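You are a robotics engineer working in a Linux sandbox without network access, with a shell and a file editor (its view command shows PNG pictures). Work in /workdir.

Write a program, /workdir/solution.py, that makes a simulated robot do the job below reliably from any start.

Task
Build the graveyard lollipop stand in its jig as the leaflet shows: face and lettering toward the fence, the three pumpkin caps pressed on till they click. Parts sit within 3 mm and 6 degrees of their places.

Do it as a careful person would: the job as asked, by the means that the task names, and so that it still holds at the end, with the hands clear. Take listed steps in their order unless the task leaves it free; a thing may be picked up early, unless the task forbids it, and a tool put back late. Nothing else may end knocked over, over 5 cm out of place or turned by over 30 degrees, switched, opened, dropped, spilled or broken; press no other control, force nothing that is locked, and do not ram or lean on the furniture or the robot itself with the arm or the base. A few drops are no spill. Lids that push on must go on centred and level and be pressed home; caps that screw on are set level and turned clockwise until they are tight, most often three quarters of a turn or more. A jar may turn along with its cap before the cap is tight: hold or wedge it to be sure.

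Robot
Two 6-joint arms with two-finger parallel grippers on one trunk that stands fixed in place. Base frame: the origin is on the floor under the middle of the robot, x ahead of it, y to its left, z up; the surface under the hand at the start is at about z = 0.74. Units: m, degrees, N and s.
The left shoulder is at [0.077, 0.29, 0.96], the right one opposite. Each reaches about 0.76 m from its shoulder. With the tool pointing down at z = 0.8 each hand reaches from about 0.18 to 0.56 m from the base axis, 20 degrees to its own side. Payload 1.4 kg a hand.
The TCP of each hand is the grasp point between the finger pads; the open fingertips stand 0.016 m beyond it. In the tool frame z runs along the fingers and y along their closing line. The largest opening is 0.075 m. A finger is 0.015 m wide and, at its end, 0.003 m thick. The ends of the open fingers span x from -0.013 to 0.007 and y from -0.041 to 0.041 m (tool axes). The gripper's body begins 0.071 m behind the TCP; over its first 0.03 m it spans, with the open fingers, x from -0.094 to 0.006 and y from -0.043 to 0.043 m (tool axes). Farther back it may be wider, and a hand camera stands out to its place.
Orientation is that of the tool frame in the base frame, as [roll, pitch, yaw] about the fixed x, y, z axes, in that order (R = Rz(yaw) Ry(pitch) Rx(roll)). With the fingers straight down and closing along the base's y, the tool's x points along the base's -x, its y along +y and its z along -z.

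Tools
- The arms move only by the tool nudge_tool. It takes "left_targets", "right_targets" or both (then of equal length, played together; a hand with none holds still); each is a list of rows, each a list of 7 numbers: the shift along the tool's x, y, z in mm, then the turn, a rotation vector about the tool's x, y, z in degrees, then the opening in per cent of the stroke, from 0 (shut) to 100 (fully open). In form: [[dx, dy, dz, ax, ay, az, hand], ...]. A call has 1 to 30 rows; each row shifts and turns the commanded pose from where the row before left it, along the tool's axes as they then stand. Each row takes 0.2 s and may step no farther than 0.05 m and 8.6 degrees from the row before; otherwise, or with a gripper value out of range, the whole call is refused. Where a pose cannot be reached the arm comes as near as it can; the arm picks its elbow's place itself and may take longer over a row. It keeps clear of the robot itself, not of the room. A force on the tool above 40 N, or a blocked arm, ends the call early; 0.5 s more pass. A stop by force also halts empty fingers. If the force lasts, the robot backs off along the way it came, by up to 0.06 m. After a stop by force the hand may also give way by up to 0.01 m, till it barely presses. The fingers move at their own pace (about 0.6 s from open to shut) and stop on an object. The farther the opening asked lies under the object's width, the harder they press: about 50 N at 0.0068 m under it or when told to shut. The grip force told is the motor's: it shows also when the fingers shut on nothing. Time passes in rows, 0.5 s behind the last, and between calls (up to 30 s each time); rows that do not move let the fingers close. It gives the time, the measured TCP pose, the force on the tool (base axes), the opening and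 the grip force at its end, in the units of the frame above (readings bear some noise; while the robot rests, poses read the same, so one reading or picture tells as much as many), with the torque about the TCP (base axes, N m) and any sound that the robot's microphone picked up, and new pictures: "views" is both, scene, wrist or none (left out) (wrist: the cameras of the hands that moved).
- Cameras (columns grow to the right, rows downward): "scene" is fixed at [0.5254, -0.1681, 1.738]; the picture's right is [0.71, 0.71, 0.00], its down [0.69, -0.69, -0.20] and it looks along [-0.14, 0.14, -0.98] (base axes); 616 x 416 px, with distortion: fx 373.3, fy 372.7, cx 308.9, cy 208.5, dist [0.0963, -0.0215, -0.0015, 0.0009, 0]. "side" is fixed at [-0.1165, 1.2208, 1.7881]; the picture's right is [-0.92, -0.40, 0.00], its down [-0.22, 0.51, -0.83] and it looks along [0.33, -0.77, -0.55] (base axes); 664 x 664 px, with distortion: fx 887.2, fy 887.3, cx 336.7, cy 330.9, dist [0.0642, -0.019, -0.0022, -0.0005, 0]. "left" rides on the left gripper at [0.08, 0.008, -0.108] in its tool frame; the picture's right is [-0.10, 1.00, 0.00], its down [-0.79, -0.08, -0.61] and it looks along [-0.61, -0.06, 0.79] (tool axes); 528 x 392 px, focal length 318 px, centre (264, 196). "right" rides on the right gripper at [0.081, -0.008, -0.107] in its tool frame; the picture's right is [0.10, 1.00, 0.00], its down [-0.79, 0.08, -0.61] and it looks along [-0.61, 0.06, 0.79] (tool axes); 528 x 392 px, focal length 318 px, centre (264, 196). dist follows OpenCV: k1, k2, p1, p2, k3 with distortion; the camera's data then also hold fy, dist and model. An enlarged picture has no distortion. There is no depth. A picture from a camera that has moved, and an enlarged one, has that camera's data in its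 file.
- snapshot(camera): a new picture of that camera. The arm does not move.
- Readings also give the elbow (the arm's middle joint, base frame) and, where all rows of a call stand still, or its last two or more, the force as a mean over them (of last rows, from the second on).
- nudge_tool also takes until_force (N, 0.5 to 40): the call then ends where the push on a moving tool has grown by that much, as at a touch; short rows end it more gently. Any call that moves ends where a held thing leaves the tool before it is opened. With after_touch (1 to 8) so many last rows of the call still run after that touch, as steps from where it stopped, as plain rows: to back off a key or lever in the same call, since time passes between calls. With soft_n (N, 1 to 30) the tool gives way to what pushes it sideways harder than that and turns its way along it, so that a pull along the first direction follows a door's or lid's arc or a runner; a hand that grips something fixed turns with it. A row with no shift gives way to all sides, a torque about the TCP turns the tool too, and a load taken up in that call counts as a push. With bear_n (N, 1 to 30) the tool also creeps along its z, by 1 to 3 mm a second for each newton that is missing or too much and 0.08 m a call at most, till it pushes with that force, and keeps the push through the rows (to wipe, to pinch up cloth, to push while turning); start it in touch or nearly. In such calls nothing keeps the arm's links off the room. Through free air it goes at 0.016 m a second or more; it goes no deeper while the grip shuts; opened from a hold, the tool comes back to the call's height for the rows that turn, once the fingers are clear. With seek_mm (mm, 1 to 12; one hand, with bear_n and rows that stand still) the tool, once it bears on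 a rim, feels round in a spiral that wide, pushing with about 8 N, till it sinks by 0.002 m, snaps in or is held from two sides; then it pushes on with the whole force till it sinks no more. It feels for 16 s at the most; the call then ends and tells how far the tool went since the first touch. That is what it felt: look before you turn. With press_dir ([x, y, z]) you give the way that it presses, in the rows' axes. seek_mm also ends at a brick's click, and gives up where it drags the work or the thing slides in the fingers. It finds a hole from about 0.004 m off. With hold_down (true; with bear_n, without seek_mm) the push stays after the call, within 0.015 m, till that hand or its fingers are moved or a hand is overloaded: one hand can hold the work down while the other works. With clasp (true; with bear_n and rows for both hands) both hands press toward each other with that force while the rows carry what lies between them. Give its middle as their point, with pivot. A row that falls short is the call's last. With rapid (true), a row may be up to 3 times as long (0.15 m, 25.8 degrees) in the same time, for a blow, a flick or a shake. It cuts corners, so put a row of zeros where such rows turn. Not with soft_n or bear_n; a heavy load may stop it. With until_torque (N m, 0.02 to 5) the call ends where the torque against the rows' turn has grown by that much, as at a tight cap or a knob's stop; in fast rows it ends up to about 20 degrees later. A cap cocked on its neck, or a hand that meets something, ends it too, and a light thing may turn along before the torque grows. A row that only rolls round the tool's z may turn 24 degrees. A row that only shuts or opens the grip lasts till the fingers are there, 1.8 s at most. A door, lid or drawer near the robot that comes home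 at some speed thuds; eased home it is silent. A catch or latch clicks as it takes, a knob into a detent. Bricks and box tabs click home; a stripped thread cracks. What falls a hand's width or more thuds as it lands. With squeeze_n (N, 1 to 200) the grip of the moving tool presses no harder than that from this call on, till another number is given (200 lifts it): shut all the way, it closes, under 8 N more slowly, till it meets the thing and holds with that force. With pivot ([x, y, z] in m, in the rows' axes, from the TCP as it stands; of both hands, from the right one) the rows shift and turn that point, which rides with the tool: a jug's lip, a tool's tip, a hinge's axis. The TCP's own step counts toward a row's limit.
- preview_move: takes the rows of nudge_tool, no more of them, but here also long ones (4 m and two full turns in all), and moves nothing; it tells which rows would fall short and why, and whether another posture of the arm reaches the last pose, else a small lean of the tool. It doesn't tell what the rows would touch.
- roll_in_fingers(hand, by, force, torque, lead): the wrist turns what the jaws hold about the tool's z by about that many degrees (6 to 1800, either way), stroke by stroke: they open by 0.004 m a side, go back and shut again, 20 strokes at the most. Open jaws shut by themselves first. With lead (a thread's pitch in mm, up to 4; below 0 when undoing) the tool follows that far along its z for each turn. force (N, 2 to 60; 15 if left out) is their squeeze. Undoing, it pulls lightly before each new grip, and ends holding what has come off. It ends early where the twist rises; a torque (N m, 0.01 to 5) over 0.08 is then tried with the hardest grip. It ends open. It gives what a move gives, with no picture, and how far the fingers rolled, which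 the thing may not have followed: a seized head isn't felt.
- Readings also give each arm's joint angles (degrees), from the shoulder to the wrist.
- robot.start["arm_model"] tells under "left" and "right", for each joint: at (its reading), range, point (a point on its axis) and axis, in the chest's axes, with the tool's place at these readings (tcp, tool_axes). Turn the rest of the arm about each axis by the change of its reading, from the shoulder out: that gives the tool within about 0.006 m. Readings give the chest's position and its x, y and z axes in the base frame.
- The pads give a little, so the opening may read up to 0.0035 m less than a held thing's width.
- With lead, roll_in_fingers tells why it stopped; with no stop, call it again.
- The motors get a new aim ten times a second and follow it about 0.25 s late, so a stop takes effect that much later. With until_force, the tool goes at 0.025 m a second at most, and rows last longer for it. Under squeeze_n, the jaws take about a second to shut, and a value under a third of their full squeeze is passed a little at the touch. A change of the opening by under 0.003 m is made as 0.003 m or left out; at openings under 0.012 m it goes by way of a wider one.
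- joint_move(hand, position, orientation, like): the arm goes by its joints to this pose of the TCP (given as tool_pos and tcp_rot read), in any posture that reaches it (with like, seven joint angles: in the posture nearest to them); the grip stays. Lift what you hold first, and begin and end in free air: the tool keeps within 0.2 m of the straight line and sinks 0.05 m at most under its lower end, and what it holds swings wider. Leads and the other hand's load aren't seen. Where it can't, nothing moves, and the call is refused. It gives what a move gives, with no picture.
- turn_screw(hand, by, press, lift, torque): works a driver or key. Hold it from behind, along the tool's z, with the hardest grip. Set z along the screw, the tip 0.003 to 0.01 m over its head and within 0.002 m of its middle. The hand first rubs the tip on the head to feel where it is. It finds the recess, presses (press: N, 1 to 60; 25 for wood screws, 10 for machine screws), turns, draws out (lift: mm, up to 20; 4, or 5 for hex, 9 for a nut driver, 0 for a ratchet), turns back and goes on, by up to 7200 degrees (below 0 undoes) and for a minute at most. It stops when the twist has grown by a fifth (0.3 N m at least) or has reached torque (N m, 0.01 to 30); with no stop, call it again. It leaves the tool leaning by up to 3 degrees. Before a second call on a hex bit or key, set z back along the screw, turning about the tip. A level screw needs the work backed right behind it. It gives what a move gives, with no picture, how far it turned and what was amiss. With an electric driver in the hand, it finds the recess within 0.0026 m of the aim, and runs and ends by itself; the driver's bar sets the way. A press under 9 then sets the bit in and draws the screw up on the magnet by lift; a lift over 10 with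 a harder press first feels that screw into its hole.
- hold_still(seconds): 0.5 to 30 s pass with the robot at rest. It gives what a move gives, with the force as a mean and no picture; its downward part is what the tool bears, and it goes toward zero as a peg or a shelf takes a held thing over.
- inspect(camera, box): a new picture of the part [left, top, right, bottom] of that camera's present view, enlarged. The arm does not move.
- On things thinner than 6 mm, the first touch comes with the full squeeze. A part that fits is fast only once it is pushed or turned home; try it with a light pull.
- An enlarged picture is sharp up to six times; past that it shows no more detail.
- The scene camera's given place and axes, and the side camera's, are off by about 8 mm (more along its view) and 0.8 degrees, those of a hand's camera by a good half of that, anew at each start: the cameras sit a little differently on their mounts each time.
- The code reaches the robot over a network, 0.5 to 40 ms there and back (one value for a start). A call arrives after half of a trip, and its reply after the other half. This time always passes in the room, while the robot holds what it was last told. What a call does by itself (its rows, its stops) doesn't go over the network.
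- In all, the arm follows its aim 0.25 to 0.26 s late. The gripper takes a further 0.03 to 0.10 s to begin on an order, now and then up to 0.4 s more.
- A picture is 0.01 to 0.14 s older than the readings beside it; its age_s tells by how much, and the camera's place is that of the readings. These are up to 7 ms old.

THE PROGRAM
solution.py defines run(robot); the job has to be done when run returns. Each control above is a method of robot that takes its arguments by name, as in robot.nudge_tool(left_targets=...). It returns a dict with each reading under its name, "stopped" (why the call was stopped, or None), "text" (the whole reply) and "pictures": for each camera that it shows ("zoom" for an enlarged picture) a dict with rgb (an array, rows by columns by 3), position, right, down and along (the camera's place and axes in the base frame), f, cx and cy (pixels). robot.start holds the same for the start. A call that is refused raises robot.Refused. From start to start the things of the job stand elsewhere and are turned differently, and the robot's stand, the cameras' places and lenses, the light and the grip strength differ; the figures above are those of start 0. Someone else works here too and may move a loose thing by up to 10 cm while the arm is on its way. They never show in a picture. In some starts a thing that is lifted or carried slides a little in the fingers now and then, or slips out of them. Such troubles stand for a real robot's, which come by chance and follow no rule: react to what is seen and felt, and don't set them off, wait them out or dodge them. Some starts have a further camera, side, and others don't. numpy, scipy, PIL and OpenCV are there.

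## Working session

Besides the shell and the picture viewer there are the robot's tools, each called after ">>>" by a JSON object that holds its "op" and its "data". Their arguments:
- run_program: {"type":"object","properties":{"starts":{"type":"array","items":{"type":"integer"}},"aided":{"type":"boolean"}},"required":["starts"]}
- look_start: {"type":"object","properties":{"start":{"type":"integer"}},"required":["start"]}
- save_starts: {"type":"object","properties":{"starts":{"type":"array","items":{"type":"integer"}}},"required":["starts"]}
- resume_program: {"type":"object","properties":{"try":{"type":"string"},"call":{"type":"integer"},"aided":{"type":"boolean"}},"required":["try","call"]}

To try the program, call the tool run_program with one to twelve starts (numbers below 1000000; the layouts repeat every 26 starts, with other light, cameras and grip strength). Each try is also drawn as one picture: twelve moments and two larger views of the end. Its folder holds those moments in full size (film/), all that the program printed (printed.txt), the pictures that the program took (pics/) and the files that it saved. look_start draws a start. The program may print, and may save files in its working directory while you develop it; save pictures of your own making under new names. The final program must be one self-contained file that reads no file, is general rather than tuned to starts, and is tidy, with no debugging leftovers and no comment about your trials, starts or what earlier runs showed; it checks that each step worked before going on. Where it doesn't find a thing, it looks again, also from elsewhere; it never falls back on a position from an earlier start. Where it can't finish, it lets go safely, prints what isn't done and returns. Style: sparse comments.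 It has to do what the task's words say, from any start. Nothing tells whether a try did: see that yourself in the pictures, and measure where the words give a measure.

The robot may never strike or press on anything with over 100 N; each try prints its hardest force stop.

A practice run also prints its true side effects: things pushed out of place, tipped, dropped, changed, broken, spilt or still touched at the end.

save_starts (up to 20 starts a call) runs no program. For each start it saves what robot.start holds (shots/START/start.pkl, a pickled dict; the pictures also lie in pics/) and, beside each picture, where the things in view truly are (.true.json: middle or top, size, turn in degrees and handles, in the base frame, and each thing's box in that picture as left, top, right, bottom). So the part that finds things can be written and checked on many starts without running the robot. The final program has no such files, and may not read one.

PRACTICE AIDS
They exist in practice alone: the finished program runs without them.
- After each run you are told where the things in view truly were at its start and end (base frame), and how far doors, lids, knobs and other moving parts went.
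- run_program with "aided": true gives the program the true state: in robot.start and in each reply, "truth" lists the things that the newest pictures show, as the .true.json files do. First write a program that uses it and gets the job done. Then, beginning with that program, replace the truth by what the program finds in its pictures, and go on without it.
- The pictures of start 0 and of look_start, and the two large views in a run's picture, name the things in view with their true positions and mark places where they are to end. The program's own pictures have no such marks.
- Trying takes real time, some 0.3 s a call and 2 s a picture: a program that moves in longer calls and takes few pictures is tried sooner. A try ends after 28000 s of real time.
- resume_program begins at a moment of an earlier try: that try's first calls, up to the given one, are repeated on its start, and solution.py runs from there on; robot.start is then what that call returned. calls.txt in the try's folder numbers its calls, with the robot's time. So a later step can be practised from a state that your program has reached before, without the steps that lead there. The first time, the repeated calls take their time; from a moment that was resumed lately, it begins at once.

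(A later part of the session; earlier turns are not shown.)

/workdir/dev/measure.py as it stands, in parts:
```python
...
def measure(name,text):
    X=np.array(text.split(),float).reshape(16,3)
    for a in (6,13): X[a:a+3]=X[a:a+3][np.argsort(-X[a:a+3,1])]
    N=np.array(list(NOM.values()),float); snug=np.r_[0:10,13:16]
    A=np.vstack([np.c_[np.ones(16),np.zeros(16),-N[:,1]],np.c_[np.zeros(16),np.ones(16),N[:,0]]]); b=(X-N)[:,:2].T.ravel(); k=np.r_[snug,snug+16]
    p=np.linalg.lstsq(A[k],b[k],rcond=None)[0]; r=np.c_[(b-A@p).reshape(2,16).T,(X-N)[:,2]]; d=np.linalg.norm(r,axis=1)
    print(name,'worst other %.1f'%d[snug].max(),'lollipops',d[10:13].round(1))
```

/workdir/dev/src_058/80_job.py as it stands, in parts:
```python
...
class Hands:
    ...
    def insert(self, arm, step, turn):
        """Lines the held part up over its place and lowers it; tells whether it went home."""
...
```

>>> {"op": "run_program", "data": {"starts": [1314,1315,1316,1318,1321,1325]}}

```text
start 1314: the program ran to its end; ended at 4558 s after 2988 calls; force stops 0; side effects: none; picture: runs/060_start1314/film.png
truly, at the start (base frame, m): pegged tree half middle [0.587, -0.34, 0.816], turned -74.0 degrees; forked tree half middle [0.652, -0.32, 0.817], turned -74.0 degrees; round gravestone middle [0.464, -0.418, 0.782], turned -74.0 degrees; cross gravestone middle [0.531, -0.398, 0.788], turned -74.0 degrees; pointed gravestone middle [0.441, -0.341, 0.786], turned -74.0 degrees; plywood ghost middle [0.508, -0.321, 0.796], turned -74.0 degrees; fence post middle [0.467, 0.177, 0.748], turned -113.0 degrees; fence post middle [0.418, -0.015, 0.768], turned 166.0 degrees; fence post middle [0.462, 0.063, 0.768], turned -90.0 degrees; fence rail middle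 [0.479, -0.099, 0.756], turned -95.0 degrees; yellow ball lollipop middle [0.361, 0.195, 0.748], turned 68.0 degrees; purple ball lollipop middle [0.366, 0.073, 0.748], turned 67.0 degrees; red ball lollipop middle [0.346, -0.062, 0.748], turned 87.0 degrees; pumpkin cap middle [0.563, 0.236, 0.771], turned -109.0 degrees; pumpkin cap middle [0.624, 0.214, 0.771], turned -109.0 degrees; pumpkin cap middle [0.685, 0.193, 0.771], turned -109.0 degrees
truly, at the end (base frame, m): pegged tree half middle [0.621, -0.175, 0.824], turned -89.0 degrees; forked tree half middle [0.621, -0.174, 0.839], turned 1.0 degrees; round gravestone middle [0.6, 0.013, 0.79], turned -90.0 degrees; cross gravestone middle [0.6, -0.045, 0.796], turned -90.0 degrees; pointed gravestone middle [0.6, -0.103, 0.794], turned -90.0 degrees; plywood ghost middle [0.652, -0.103, 0.804], turned -90.0 degrees; fence post middle [0.55, 0.02, 0.781], turned -147.0 degrees; fence post middle [0.549, -0.19, 0.781], turned 97.0 degrees; fence post middle [0.55, -0.084, 0.781], turned -103.0 degrees; fence rail middle [0.549, -0.085, 0.794], turned -90.0 degrees; yellow ball lollipop middle [0.652, 0.024, 0.799], turned 75.0 degrees; purple ball lollipop middle [0.652, -0.011, 0.799], turned 101.0 degrees; red ball lollipop middle [0.649, -0.05, 0.799], turned 75.0 degrees; pumpkin cap middle [0.549, -0.19, 0.811], turned 21.0 degrees; pumpkin cap middle [0.55, -0.084, 0.811], turned 126.0 degrees; pumpkin cap middle [0.55, 0.02, 0.811], turned 156.0 degrees
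The stand is built.

start 1315: the program ran to its end; ended at 3443 s after 2217 calls; force stops 0; side effects: none; picture: runs/060_start1315/film.png
truly, at the start (base frame, m): pegged tree half middle [0.548, -0.383, 0.816], turned -102.0 degrees; forked tree half middle [0.615, -0.398, 0.817], turned -102.0 degrees; round gravestone middle [0.403, -0.393, 0.782], turned -102.0 degrees; cross gravestone middle [0.472, -0.408, 0.788], turned -102.0 degrees; pointed gravestone middle [0.42, -0.315, 0.786], turned -102.0 degrees; plywood ghost middle [0.488, -0.33, 0.796], turned -102.0 degrees; fence post middle [0.357, 0.297, 0.768], turned -43.0 degrees; fence post middle [0.361, 0.259, 0.768], turned -97.0 degrees; fence post middle [0.695, -0.105, 0.768], turned -119.0 degrees; fence rail middle [0.433, -0.108, 0.756], turned -91.0 degrees; yellow ball lollipop middle [0.331, 0.017, 0.748], turned 30.0 degrees; purple ball lollipop middle [0.718, 0.141, 0.748], turned 172.0 degrees; red ball lollipop middle [0.39, 0.076, 0.748], turned -179.0 degrees; pumpkin cap middle [0.445, 0.203, 0.771], turned -85.0 degrees; pumpkin cap middle [0.51, 0.208, 0.771], turned -85.0 degrees; pumpkin cap middle [0.575, 0.213, 0.771], turned -85.0 degrees
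truly, at the end (base frame, m): pegged tree half middle [0.572, -0.175, 0.824], turned -90.0 degrees; forked tree half middle [0.572, -0.176, 0.839], turned 180.0 degrees; round gravestone middle [0.549, 0.013, 0.79], turned -90.0 degrees; cross gravestone middle [0.549, -0.045, 0.796], turned -90.0 degrees; pointed gravestone middle [0.549, -0.103, 0.794], turned -90.0 degrees; plywood ghost middle [0.601, -0.103, 0.804], turned -90.0 degrees; fence post middle [0.498, 0.02, 0.781], turned -42.0 degrees; fence post middle [0.499, -0.085, 0.781], turned -146.0 degrees; fence post middle [0.499, -0.19, 0.781], turned -170.0 degrees; fence rail middle [0.499, -0.085, 0.794], turned -90.0 degrees; yellow ball lollipop middle [0.598, 0.028, 0.799], turned 75.0 degrees; purple ball lollipop middle [0.6, -0.014, 0.799], turned 105.0 degrees; red ball lollipop middle [0.6, -0.047, 0.799], turned -56.0 degrees; pumpkin cap middle [0.499, -0.19, 0.811], turned -54.0 degrees; pumpkin cap middle [0.499, -0.085, 0.811], turned -143.0 degrees; pumpkin cap middle [0.498, 0.02, 0.811], turned -156.0 degrees
The stand is built.

start 1316: the program ran to its end; ended at 3222 s after 2123 calls; force stops 0; side effects: none; picture: runs/060_start1316/film.png
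truly, at the start (base frame, m): pegged tree half middle [0.487, -0.412, 0.816], turned -95.0 degrees; forked tree half middle [0.555, -0.417, 0.817], turned -95.0 degrees; round gravestone middle [0.344, -0.44, 0.782], turned -95.0 degrees; cross gravestone middle [0.414, -0.446, 0.788], turned -95.0 degrees; pointed gravestone middle [0.351, -0.36, 0.786], turned -95.0 degrees; plywood ghost middle [0.421, -0.366, 0.796], turned -95.0 degrees; fence post middle [0.65, 0.05, 0.768], turned -178.0 degrees; fence post middle [0.342, 0.153, 0.768], turned -14.0 degrees; fence post middle [0.536, 0.022, 0.768], turned -47.0 degrees; fence rail middle [0.408, -0.102, 0.756], turned -87.0 degrees; yellow ball lollipop middle [0.663, -0.044, 0.752], turned 133.0 degrees; purple ball lollipop middle [0.356, 0.044, 0.748], turned -144.0 degrees; red ball lollipop middle [0.311, -0.139, 0.748], turned -175.0 degrees; pumpkin cap middle [0.427, 0.195, 0.771], turned -95.0 degrees; pumpkin cap middle [0.492, 0.19, 0.771], turned -95.0 degrees; pumpkin cap middle [0.556, 0.184, 0.771], turned -95.0 degrees
truly, at the end (base frame, m): pegged tree half middle [0.571, -0.225, 0.824], turned 89.0 degrees; forked tree half middle [0.571, -0.226, 0.839], turned -1.0 degrees; round gravestone middle [0.549, -0.037, 0.79], turned -90.0 degrees; cross gravestone middle [0.549, -0.095, 0.796], turned -90.0 degrees; pointed gravestone middle [0.549, -0.153, 0.794], turned -90.0 degrees; plywood ghost middle [0.601, -0.153, 0.804], turned -90.0 degrees; fence post middle [0.499, -0.135, 0.781], turned 168.0 degrees; fence post middle [0.499, -0.24, 0.781], turned -98.0 degrees; fence post middle [0.498, -0.03, 0.781], turned 9.0 degrees; fence rail middle [0.499, -0.135, 0.794], turned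 -90.0 degrees; yellow ball lollipop middle [0.601, -0.023, 0.799], turned -15.0 degrees; purple ball lollipop middle [0.601, -0.061, 0.799], turned 75.0 degrees; red ball lollipop middle [0.598, -0.098, 0.799], turned 75.0 degrees; pumpkin cap middle [0.499, -0.24, 0.811], turned -114.0 degrees; pumpkin cap middle [0.498, -0.03, 0.811], turned 156.0 degrees; pumpkin cap middle [0.499, -0.135, 0.811], turned 174.0 degrees
the cap is not where it seemed to be
The stand is built.

start 1318: the program ran to its end; ended at 3774 s after 2529 calls; force stops 1, the hardest at 40 N; side effects: none; picture: runs/060_start1318/film.png
truly, at the start (base frame, m): pegged tree half middle [0.507, -0.403, 0.816], turned -103.0 degrees; forked tree half middle [0.573, -0.418, 0.817], turned -103.0 degrees; round gravestone middle [0.362, -0.411, 0.782], turned -103.0 degrees; cross gravestone middle [0.43, -0.426, 0.788], turned -103.0 degrees; pointed gravestone middle [0.38, -0.333, 0.786], turned -103.0 degrees; plywood ghost middle [0.448, -0.348, 0.796], turned -103.0 degrees; fence post middle [0.641, 0.091, 0.768], turned 108.0 degrees; fence post middle [0.332, -0.027, 0.768], turned -175.0 degrees; fence post middle [0.645, 0.154, 0.768], turned 48.0 degrees; fence rail middle [0.398, -0.131, 0.756], turned -90.0 degrees; yellow ball lollipop middle [0.339, 0.163, 0.748], turned 144.0 degrees; purple ball lollipop middle [0.665, -0.086, 0.748], turned 157.0 degrees; red ball lollipop middle [0.26, -0.053, 0.748], turned 147.0 degrees; pumpkin cap middle [0.429, 0.174, 0.771], turned -90.0 degrees; pumpkin cap middle [0.494, 0.174, 0.771], turned -90.0 degrees; pumpkin cap middle [0.559, 0.174, 0.771], turned -90.0 degrees
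truly, at the end (base frame, m): pegged tree half middle [0.571, -0.225, 0.824], turned -90.0 degrees; forked tree half middle [0.57, -0.225, 0.839], turned -1.0 degrees; round gravestone middle [0.549, -0.037, 0.79], turned -90.0 degrees; cross gravestone middle [0.549, -0.095, 0.796], turned -90.0 degrees; pointed gravestone middle [0.549, -0.153, 0.794], turned -91.0 degrees; plywood ghost middle [0.601, -0.153, 0.804], turned -90.0 degrees; fence post middle [0.499, -0.03, 0.781], turned 78.0 degrees; fence post middle [0.499, -0.239, 0.781], turned 123.0 degrees; fence post middle [0.499, -0.135, 0.781], turned 11.0 degrees; fence rail middle [0.499, -0.135, 0.794], turned -90.0 degrees; yellow ball lollipop middle [0.601, -0.026, 0.799], turned -165.0 degrees; purple ball lollipop middle [0.6, -0.062, 0.8], turned 77.0 degrees; red ball lollipop middle [0.602, -0.102, 0.799], turned -91.0 degrees; pumpkin cap middle [0.499, -0.239, 0.811], turned -105.0 degrees; pumpkin cap middle [0.499, -0.03, 0.811], turned 173.0 degrees; pumpkin cap middle [0.499, -0.135, 0.811], turned -166.0 degrees
The stand is built.

start 1321: the program ran to its end; ended at 3252 s after 2086 calls; force stops 0; side effects: none; picture: runs/060_start1321/film.png
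truly, at the start (base frame, m): pegged tree half middle [0.532, -0.318, 0.816], turned -87.0 degrees; forked tree half middle [0.6, -0.314, 0.817], turned -87.0 degrees; round gravestone middle [0.395, -0.367, 0.782], turned -87.0 degrees; cross gravestone middle [0.465, -0.362, 0.788], turned -87.0 degrees; pointed gravestone middle [0.39, -0.287, 0.786], turned -87.0 degrees; plywood ghost middle [0.46, -0.283, 0.796], turned -87.0 degrees; fence post middle [0.602, 0.116, 0.768], turned 172.0 degrees; fence post middle [0.63, 0.238, 0.768], turned -63.0 degrees; fence post middle [0.373, 0.118, 0.768], turned 0.0 degrees; fence rail middle [0.432, 0.014, 0.756], turned -93.0 degrees; yellow ball lollipop middle [0.712, 0.305, 0.748], turned -119.0 degrees; purple ball lollipop middle [0.662, 0.126, 0.748], turned 134.0 degrees; red ball lollipop middle [0.295, -0.106, 0.748], turned 145.0 degrees; pumpkin cap middle [0.4, 0.291, 0.771], turned -87.0 degrees; pumpkin cap middle [0.465, 0.294, 0.771], turned -87.0 degrees; pumpkin cap middle [0.53, 0.297, 0.771], turned -87.0 degrees
truly, at the end (base frame, m): pegged tree half middle [0.571, -0.125, 0.824], turned 91.0 degrees; forked tree half middle [0.571, -0.124, 0.839], turned 1.0 degrees; round gravestone middle [0.549, 0.063, 0.79], turned -90.0 degrees; cross gravestone middle [0.549, 0.005, 0.796], turned -90.0 degrees; pointed gravestone middle [0.549, -0.053, 0.794], turned -90.0 degrees; plywood ghost middle [0.601, -0.053, 0.804], turned -91.0 degrees; fence post middle [0.499, 0.07, 0.781], turned -144.0 degrees; fence post middle [0.499, -0.035, 0.781], turned -137.0 degrees; fence post middle [0.499, -0.14, 0.781], turned -14.0 degrees; fence rail middle [0.499, -0.034, 0.794], turned -90.0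 degrees; yellow ball lollipop middle [0.602, 0.079, 0.8], turned 75.0 degrees; purple ball lollipop middle [0.601, 0.039, 0.799], turned 74.0 degrees; red ball lollipop middle [0.6, 0.001, 0.799], turned 75.0 degrees; pumpkin cap middle [0.499, -0.14, 0.811], turned -171.0 degrees; pumpkin cap middle [0.499, -0.035, 0.811], turned -172.0 degrees; pumpkin cap middle [0.499, 0.07, 0.811], turned 97.0 degrees
the cap is not where it was
The stand is built.

start 1325: the program ran to its end; ended at 5410 s after 3575 calls; force stops 0; side effects: none; picture: runs/060_start1325/film.png
truly, at the start (base frame, m): pegged tree half middle [0.545, -0.288, 0.816], turned -83.0 degrees; forked tree half middle [0.613, -0.28, 0.817], turned -83.0 degrees; round gravestone middle [0.411, -0.344, 0.782], turned -83.0 degrees; cross gravestone middle [0.48, -0.336, 0.788], turned -83.0 degrees; pointed gravestone middle [0.401, -0.264, 0.786], turned -83.0 degrees; plywood ghost middle [0.471, -0.256, 0.796], turned -83.0 degrees; fence post middle [0.665, -0.006, 0.768], turned 66.0 degrees; fence post middle [0.459, 0.069, 0.768], turned 100.0 degrees; fence post middle [0.659, 0.215, 0.748], turned -47.0 degrees; fence rail middle [0.423, -0.035, 0.756], turned -90.0 degrees; yellow ball lollipop middle [0.709, 0.142, 0.748], turned 61.0 degrees; purple ball lollipop middle [0.335, 0.026, 0.748], turned -119.0 degrees; red ball lollipop middle [0.326, -0.087, 0.748], turned 24.0 degrees; pumpkin cap middle [0.396, 0.282, 0.771], turned -86.0 degrees; pumpkin cap middle [0.461, 0.287, 0.771], turned -86.0 degrees; pumpkin cap middle [0.526, 0.292, 0.771], turned -86.0 degrees
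truly, at the end (base frame, m): pegged tree half middle [0.571, -0.124, 0.824], turned -90.0 degrees; forked tree half middle [0.571, -0.124, 0.839], turned 0.0 degrees; round gravestone middle [0.549, 0.063, 0.79], turned -90.0 degrees; cross gravestone middle [0.549, 0.006, 0.796], turned -90.0 degrees; pointed gravestone middle [0.549, -0.052, 0.794], turned -90.0 degrees; plywood ghost middle [0.601, -0.052, 0.804], turned -90.0 degrees; fence post middle [0.5, -0.14, 0.781], turned 80.0 degrees; fence post middle [0.499, -0.035, 0.781], turned 76.0 degrees; fence post middle [0.499, 0.07, 0.781], turned -55.0 degrees; fence rail middle [0.499, -0.034, 0.794], turned -90.0 degrees; yellow ball lollipop middle [0.6, 0.075, 0.799], turned 145.0 degrees; purple ball lollipop middle [0.6, 0.042, 0.8], turned 127.0 degrees; red ball lollipop middle [0.601, 0.001, 0.8], turned 76.0 degrees; pumpkin cap middle [0.499, -0.035, 0.811], turned -53.0 degrees; pumpkin cap middle [0.499, 0.07, 0.811], turned 53.0 degrees; pumpkin cap middle [0.5, -0.14, 0.811], turned -4.0 degrees
the cap is not where it seemed to be
The stand is built.
```

```bash
cd /workdir && cat dev/measure.py && python3 - <<'E'
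import sys
sys.path.insert(0,'dev')
from measure import measure
measure('1314',"621 -175 824 621 -174 839 600 13 790 600 -45 796 600 -103 794 652 -103 804 550 20 781 549 -190 781 550 -84 781 549 -85 794 652 24 799 652 -11 799 649 -50 799 549 -190 811 550 -84 811 550 20 811")
measure('1315',"572 -175 824 572 -176 839 549 13 790 549 -45 796 549 -103 794 601 -103 804 498 20 781 499 -85 781 499 -190 781 499 -85 794 598 28 799 600 -14 799 600 -47 799 499 -190 811 499 -85 811 498 20 811")
measure('1316',"571 -225 824 571 -226 839 549 -37 790 549 -95 796 549 -153 794 601 -153 804 499 -135 781 499 -240 781 498 -30 781 499 -135 794 601 -23 799 601 -61 799 598 -98 799 499 -240 811 498 -30 811 499 -135 811")
measure('1318',"571 -225 824 570 -225 839 549 -37 790 549 -95 796 549 -153 794 601 -153 804 499 -30 781 499 -239 781 499 -135 781 499 -135 794 601 -26 799 600 -62 800 602 -102 799 499 -239 811 499 -30 811 499 -135 811")
measure('1321',"571 -125 824 571 -124 839 549 63 790 549 5 796 549 -53 794 601 -53 804 499 70 781 499 -35 781 499 -140 781 499 -34 794 602 79 800 601 39 799 600 1 799 499 -140 811 499 -35 811 499 70 811")
measure('1325',"571 -124 824 571 -124 839 549 63 790 549 6 796 549 -52 794 601 -52 804 500 -140 781 499 -35 781 499 70 781 499 -34 794 600 75 799 600 42 800 601 1 800 499 -35 811 499 70 811 500 -140 811")
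E
grep -n -i "force\b.*stop\|stopped\|above 40\|overload" runs/060_start1318/calls.txt | head; ls runs/060_start1318
```

```text
"""Offsets (mm) of the true end middles from their places; the base's pose is fitted to the snug parts."""
import numpy as np
NOM={'pegged':(20,-90,824),'forked':(20,-90,839),'round':(-2,98,790),'cross':(-2,40,796),'pointed':(-2,-18,794),'ghost':(50,-18,804),
 'post+':(-52,105,781),'post0':(-52,0,781),'post-':(-52,-105,781),'rail':(-52,0,794),'yellow':(50,112,799.3),'purple':(50,74,799.3),'red':(50,36,799.3),
 'cap+':(-52,105,811),'cap0':(-52,0,811),'cap-':(-52,-105,811)}
def measure(name,text):
    X=np.array(text.split(),float).reshape(16,3)
    for a in (6,13): X[a:a+3]=X[a:a+3][np.argsort(-X[a:a+3,1])]
    N=np.array(list(NOM.values()),float); snug=np.r_[0:10,13:16]
    A=np.vstack([np.c_[np.ones(16),np.zeros(16),-N[:,1]],np.c_[np.zeros(16),np.ones(16),N[:,0]]]); b=(X-N)[:,:2].T.ravel(); k=np.r_[snug,snug+16]
    p=np.linalg.lstsq(A[k],b[k],rcond=None)[0]; r=np.c_[(b-A@p).reshape(2,16).T,(X-N)[:,2]]; d=np.linalg.norm(r,axis=1)
    print(name,'worst other %.1f'%d[snug].max(),'lollipops',d[10:13].round(1))
1314 worst other 1.0 lollipops [2.9 0.3 3. ]
1315 worst other 1.3 lollipops [2.7 3.3 2. ]
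1316 worst other 1.0 lollipops [0.5 0.4 2.9]
1318 worst other 0.8 lollipops [3.1 1.6 3.2]
1321 worst other 0.8 lollipops [2.2 0.3 1.1]
1325 worst other 0.7 lollipops [2.9 2.5 1. ]
calls.txt
film
film.png
pics
printed.txt
solution.py
```

View /workdir/runs/060_start1318/film.png

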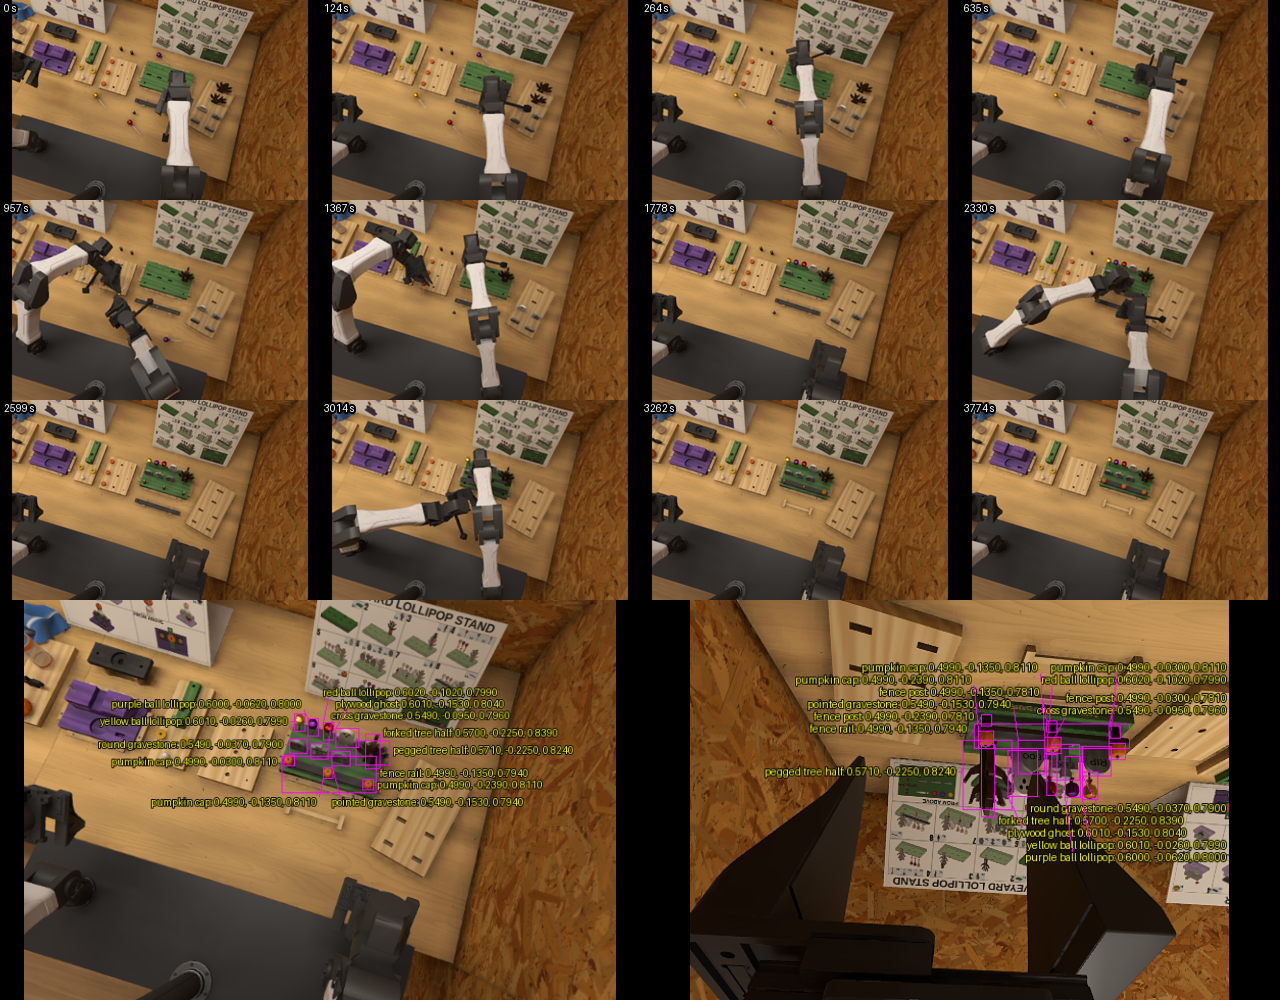

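```bash
cd /workdir && cat runs/060_start1318/printed.txt | head -20; head -5 runs/060_start1318/calls.txt; tail -12 runs/060_start1318/calls.txt; awk '{ $1="";$2="";$3=""; print }' runs/060_start1318/calls.txt | sed 's/[0-9.-]\+/N/g' | cut -c1-150 | sort | uniq -c | sort -rn | head -20; ls runs/060_start1318/pics | tail -20; grep -n -i "lolli" solution.py | head -100
```

```text
The stand is built.
1 0.2 s preview_move
2 4.7 s nudge_tool
3 4.8 s preview_move
4 9.5 s nudge_tool
5 9.5 s snapshot
2518 3757.6 s inspect
2519 3758.4 s inspect
2520 3758.7 s inspect
2521 3758.7 s inspect
2522 3759.3 s inspect
2523 3759.3 s inspect
2524 3760.0 s preview_move
2525 3766.5 s nudge_tool
2526 3766.5 s preview_move
2527 3767.6 s nudge_tool
2528 3767.7 s preview_move
2529 3774.0 s nudge_tool
    771    nudge_tool
    665    preview_move
    447    inspect
    353    hold_still
    293    snapshot
984_zoom.json
984_zoom.png
985_zoom.json
985_zoom.png
986_zoom.json
986_zoom.png
987_zoom.json
987_zoom.png
988_zoom.json
988_zoom.png
989_zoom.json
989_zoom.png
990_zoom.json
990_zoom.png
991_zoom.json
991_zoom.png
995_right.json
995_right.png
996_zoom.json
996_zoom.png
1:"""Builds the graveyard lollipop stand.
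370:def lollipop(colour):
394:    'yellow': lollipop('yellow'), 'purple': lollipop('purple'), 'red': lollipop('red'),
1947:    """Where shut fingers go beside a lollipop's ball, and the shift that sweeps it toward their arm's side; or None."""
1998:        lollipop tips into a corner of its hole.
2581:        """Stands a lollipop upright in its hole, where it has play, and lets it come to rest between the fingers."""
2686:        """Takes a part by any grip that gets it off the bench; or sweeps it nearer, if it is a lollipop that is far."""
2758:            # A lollipop may rest against a face of its square hole; toward a corner it leans too far.
```

```bash
cd /workdir && ls dev src; ls *.md *.txt 2>/dev/null; sed -n 1,140p solution.py
```

```text
dev:
aid.py
aim.py
body.py
brief.sh
c1.py
c10.py
c11.py
c12.py
c13.py
c14.py
c15.py
c16.py
c17.py
c18.py
c19.py
c2.py
c20.py
c21.py
c22.py
c23.py
c24.py
c25.py
c26.py
c27.py
c28.py
c29.py
c3.py
c30.py
c31.py
c32.py
c33.py
c4.py
c5.py
c6.py
c7.py
c8.py
c9.py
cal0.py
cal1.py
cal2.py
cal_s0.py
drop_hands.pkl
drop_poses.pkl
drop_poses2.pkl
drops.pkl
drops.py
e10.py
e11.py
e12.py
e13.py
e5.py
e6.py
e7.py
e8.py
e9.py
early.py
edges.py
exp1.py
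exp2.py
exp3.py
exp4.py
exp5.py
final_052.py
final_058.py
harness.py
holders_0.pkl
holders_1.pkl
holders_10.pkl
holders_11.pkl
holders_13.pkl
holders_14.pkl
holders_2.pkl
holders_3.pkl
holders_4.pkl
holders_5.pkl
holders_6.pkl
holders_7.pkl
holders_8.pkl
kin.py
lag.py
layouts.pkl
leans.py
lib.py
log.py
lolly.py
measure.py
mini.py
mont.py
moved.py
off.py
offs.py
pics.py
rect.py
rel.py
rep.py
resume.py
resume.txt
shorts.py
show.sh
sight_030_start2.pkl
sight_030_start4.pkl
sightings.pkl
slips.py
slips2.py
solution_027.py
solution_030.py
solution_032.py
src_030
src_032
src_035
src_036
src_038
src_050
src_051
src_052
src_058
sub.py
sv.py
synth.pkl
t1.py
t10.py
t11.py
t12.py
t13.py
t14.py
t15.py
t16.py
t17.py
t2.py
t3.py
t4.py
t5.py
t6.py
t7.py
t8.py
t9.py
trace.py
trials.py

src:
10_geom.py
20_shapes.py
30_vision.py
40_room.py
50_rig.py
55_calibrate.py
60_bench.py
62_fallen.py
65_survey.py
70_plan.py
80_job.py
90_run.py
"""Builds the graveyard lollipop stand.

The base in its jig serves to calibrate the arms and cameras. Each part is
found by fitting its shape to picture edges, picked with a planned grip (passed
between the hands where it has to be turned over), lined up over its place with
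both hand cameras, and pushed home.
"""
import contextlib
import functools
import itertools
import re

import cv2
import numpy as np
from scipy.sparse.csgraph import dijkstra
from scipy.spatial import ConvexHull, cKDTree
from scipy.spatial.transform import Rotation

MM, DEG = 1e-3, np.pi / 180
UP = np.array([0.0, 0.0, 1.0])
TABLE_Z = 0.740
BASE_Z = 0.768
RNG = np.random.default_rng(0)
norm = np.linalg.norm


class Trouble(Exception):
    """A step did not work out."""


MISHAPS = Trouble, ValueError, IndexError, cv2.error


# ---------------------------------------------------------------- geometry

def frame(R=None, p=(0, 0, 0)):
    R = np.eye(3) if R is None else np.asarray(R)
    p = np.asarray(p, float)
    M = np.zeros(np.broadcast_shapes(R.shape[:-2], p.shape[:-1]) + (4, 4))
    M[..., :3, :3], M[..., :3, 3], M[..., 3, 3] = R, p, 1
    return M


def shift(x=0.0, y=0.0, z=0.0):
    return frame(None, np.stack(np.broadcast_arrays(x, y, z), -1))


def spin(axis, degrees):
    a = np.asarray(degrees, float) * DEG
    i, j = (axis + 1) % 3, (axis + 2) % 3
    M = np.zeros(a.shape + (4, 4))
    M[..., axis, axis] = M[..., 3, 3] = 1
    M[..., i, i] = M[..., j, j] = np.cos(a)
    M[..., j, i] = np.sin(a)
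    M[..., i, j] = -np.sin(a)
    return M


def rx(degrees):
    return spin(0, degrees)


def ry(degrees):
    return spin(1, degrees)


def rz(degrees):
    return spin(2, degrees)


def inv(M):
    R = np.swapaxes(M[..., :3, :3], -1, -2)
    return frame(R, -(R @ M[..., :3, 3:])[..., 0])


def apply(M, X):
    X = np.asarray(X, float)
    if X.ndim == 1:
        return M[..., :3, :3] @ X + M[..., :3, 3]
    return X @ np.swapaxes(M[..., :3, :3], -1, -2) + M[..., None, :3, 3]


def unit(v):
    return v / np.maximum(norm(v, axis=-1, keepdims=True), 1e-12)


def motion(x):
    """Rigid motion for a shift and a rotation vector."""
    return frame(Rotation.from_rotvec(x[..., 3:]).as_matrix(), x[..., :3])


def twist(M):
    return np.concatenate([M[..., :3, 3], Rotation.from_matrix(M[..., :3, :3]).as_rotvec()], -1)


def angle(u, v):
    return np.arccos(np.clip((unit(u) * unit(v)).sum(-1), -1, 1)) / DEG


def heading(M):
    return np.arctan2(M[1, 0], M[0, 0]) / DEG


def swing(u, v):
    """The smallest rotation that takes direction u to v."""
    return motion(np.r_[0, 0, 0, unit(np.cross(u, v)) * angle(u, v) * DEG])


def between(A, B, n):
    """n poses on the straight way from A to B, the last being B."""
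    return A @ motion(np.arange(1, n + 1)[:, None] / n * twist(inv(A) @ B))


def adjoint(M):
    R = M[:3, :3]
    return np.block([[R, np.cross(M[:3, 3], R.T).T], [np.zeros((3, 3)), R]])


def grid(*axes):
    return [a.ravel() for a in np.meshgrid(*axes, indexing='ij')]


def box_points(low, high):
    return np.array(list(itertools.product(*zip(low, high))))


class Guess:
    """An uncertain pose: about @ motion(root @ z) @ inv(about) @ pose, z being unit noise."""

    def __init__(self, pose, mm=0.0, degrees=0.0, about=None):
        self.pose = pose
        self.about = frame(None, pose[:3, 3]) if about is None else about
        self.root = np.diag(np.r_[np.broadcast_to(mm, 3) * MM, np.broadcast_to(degrees, 3) * DEG])

    def at(self, z):
        return self.about @ motion(z @ self.root.T) @ inv(self.about) @ self.pose

    def gain(self):
        return adjoint(self.about) @ self.root
```

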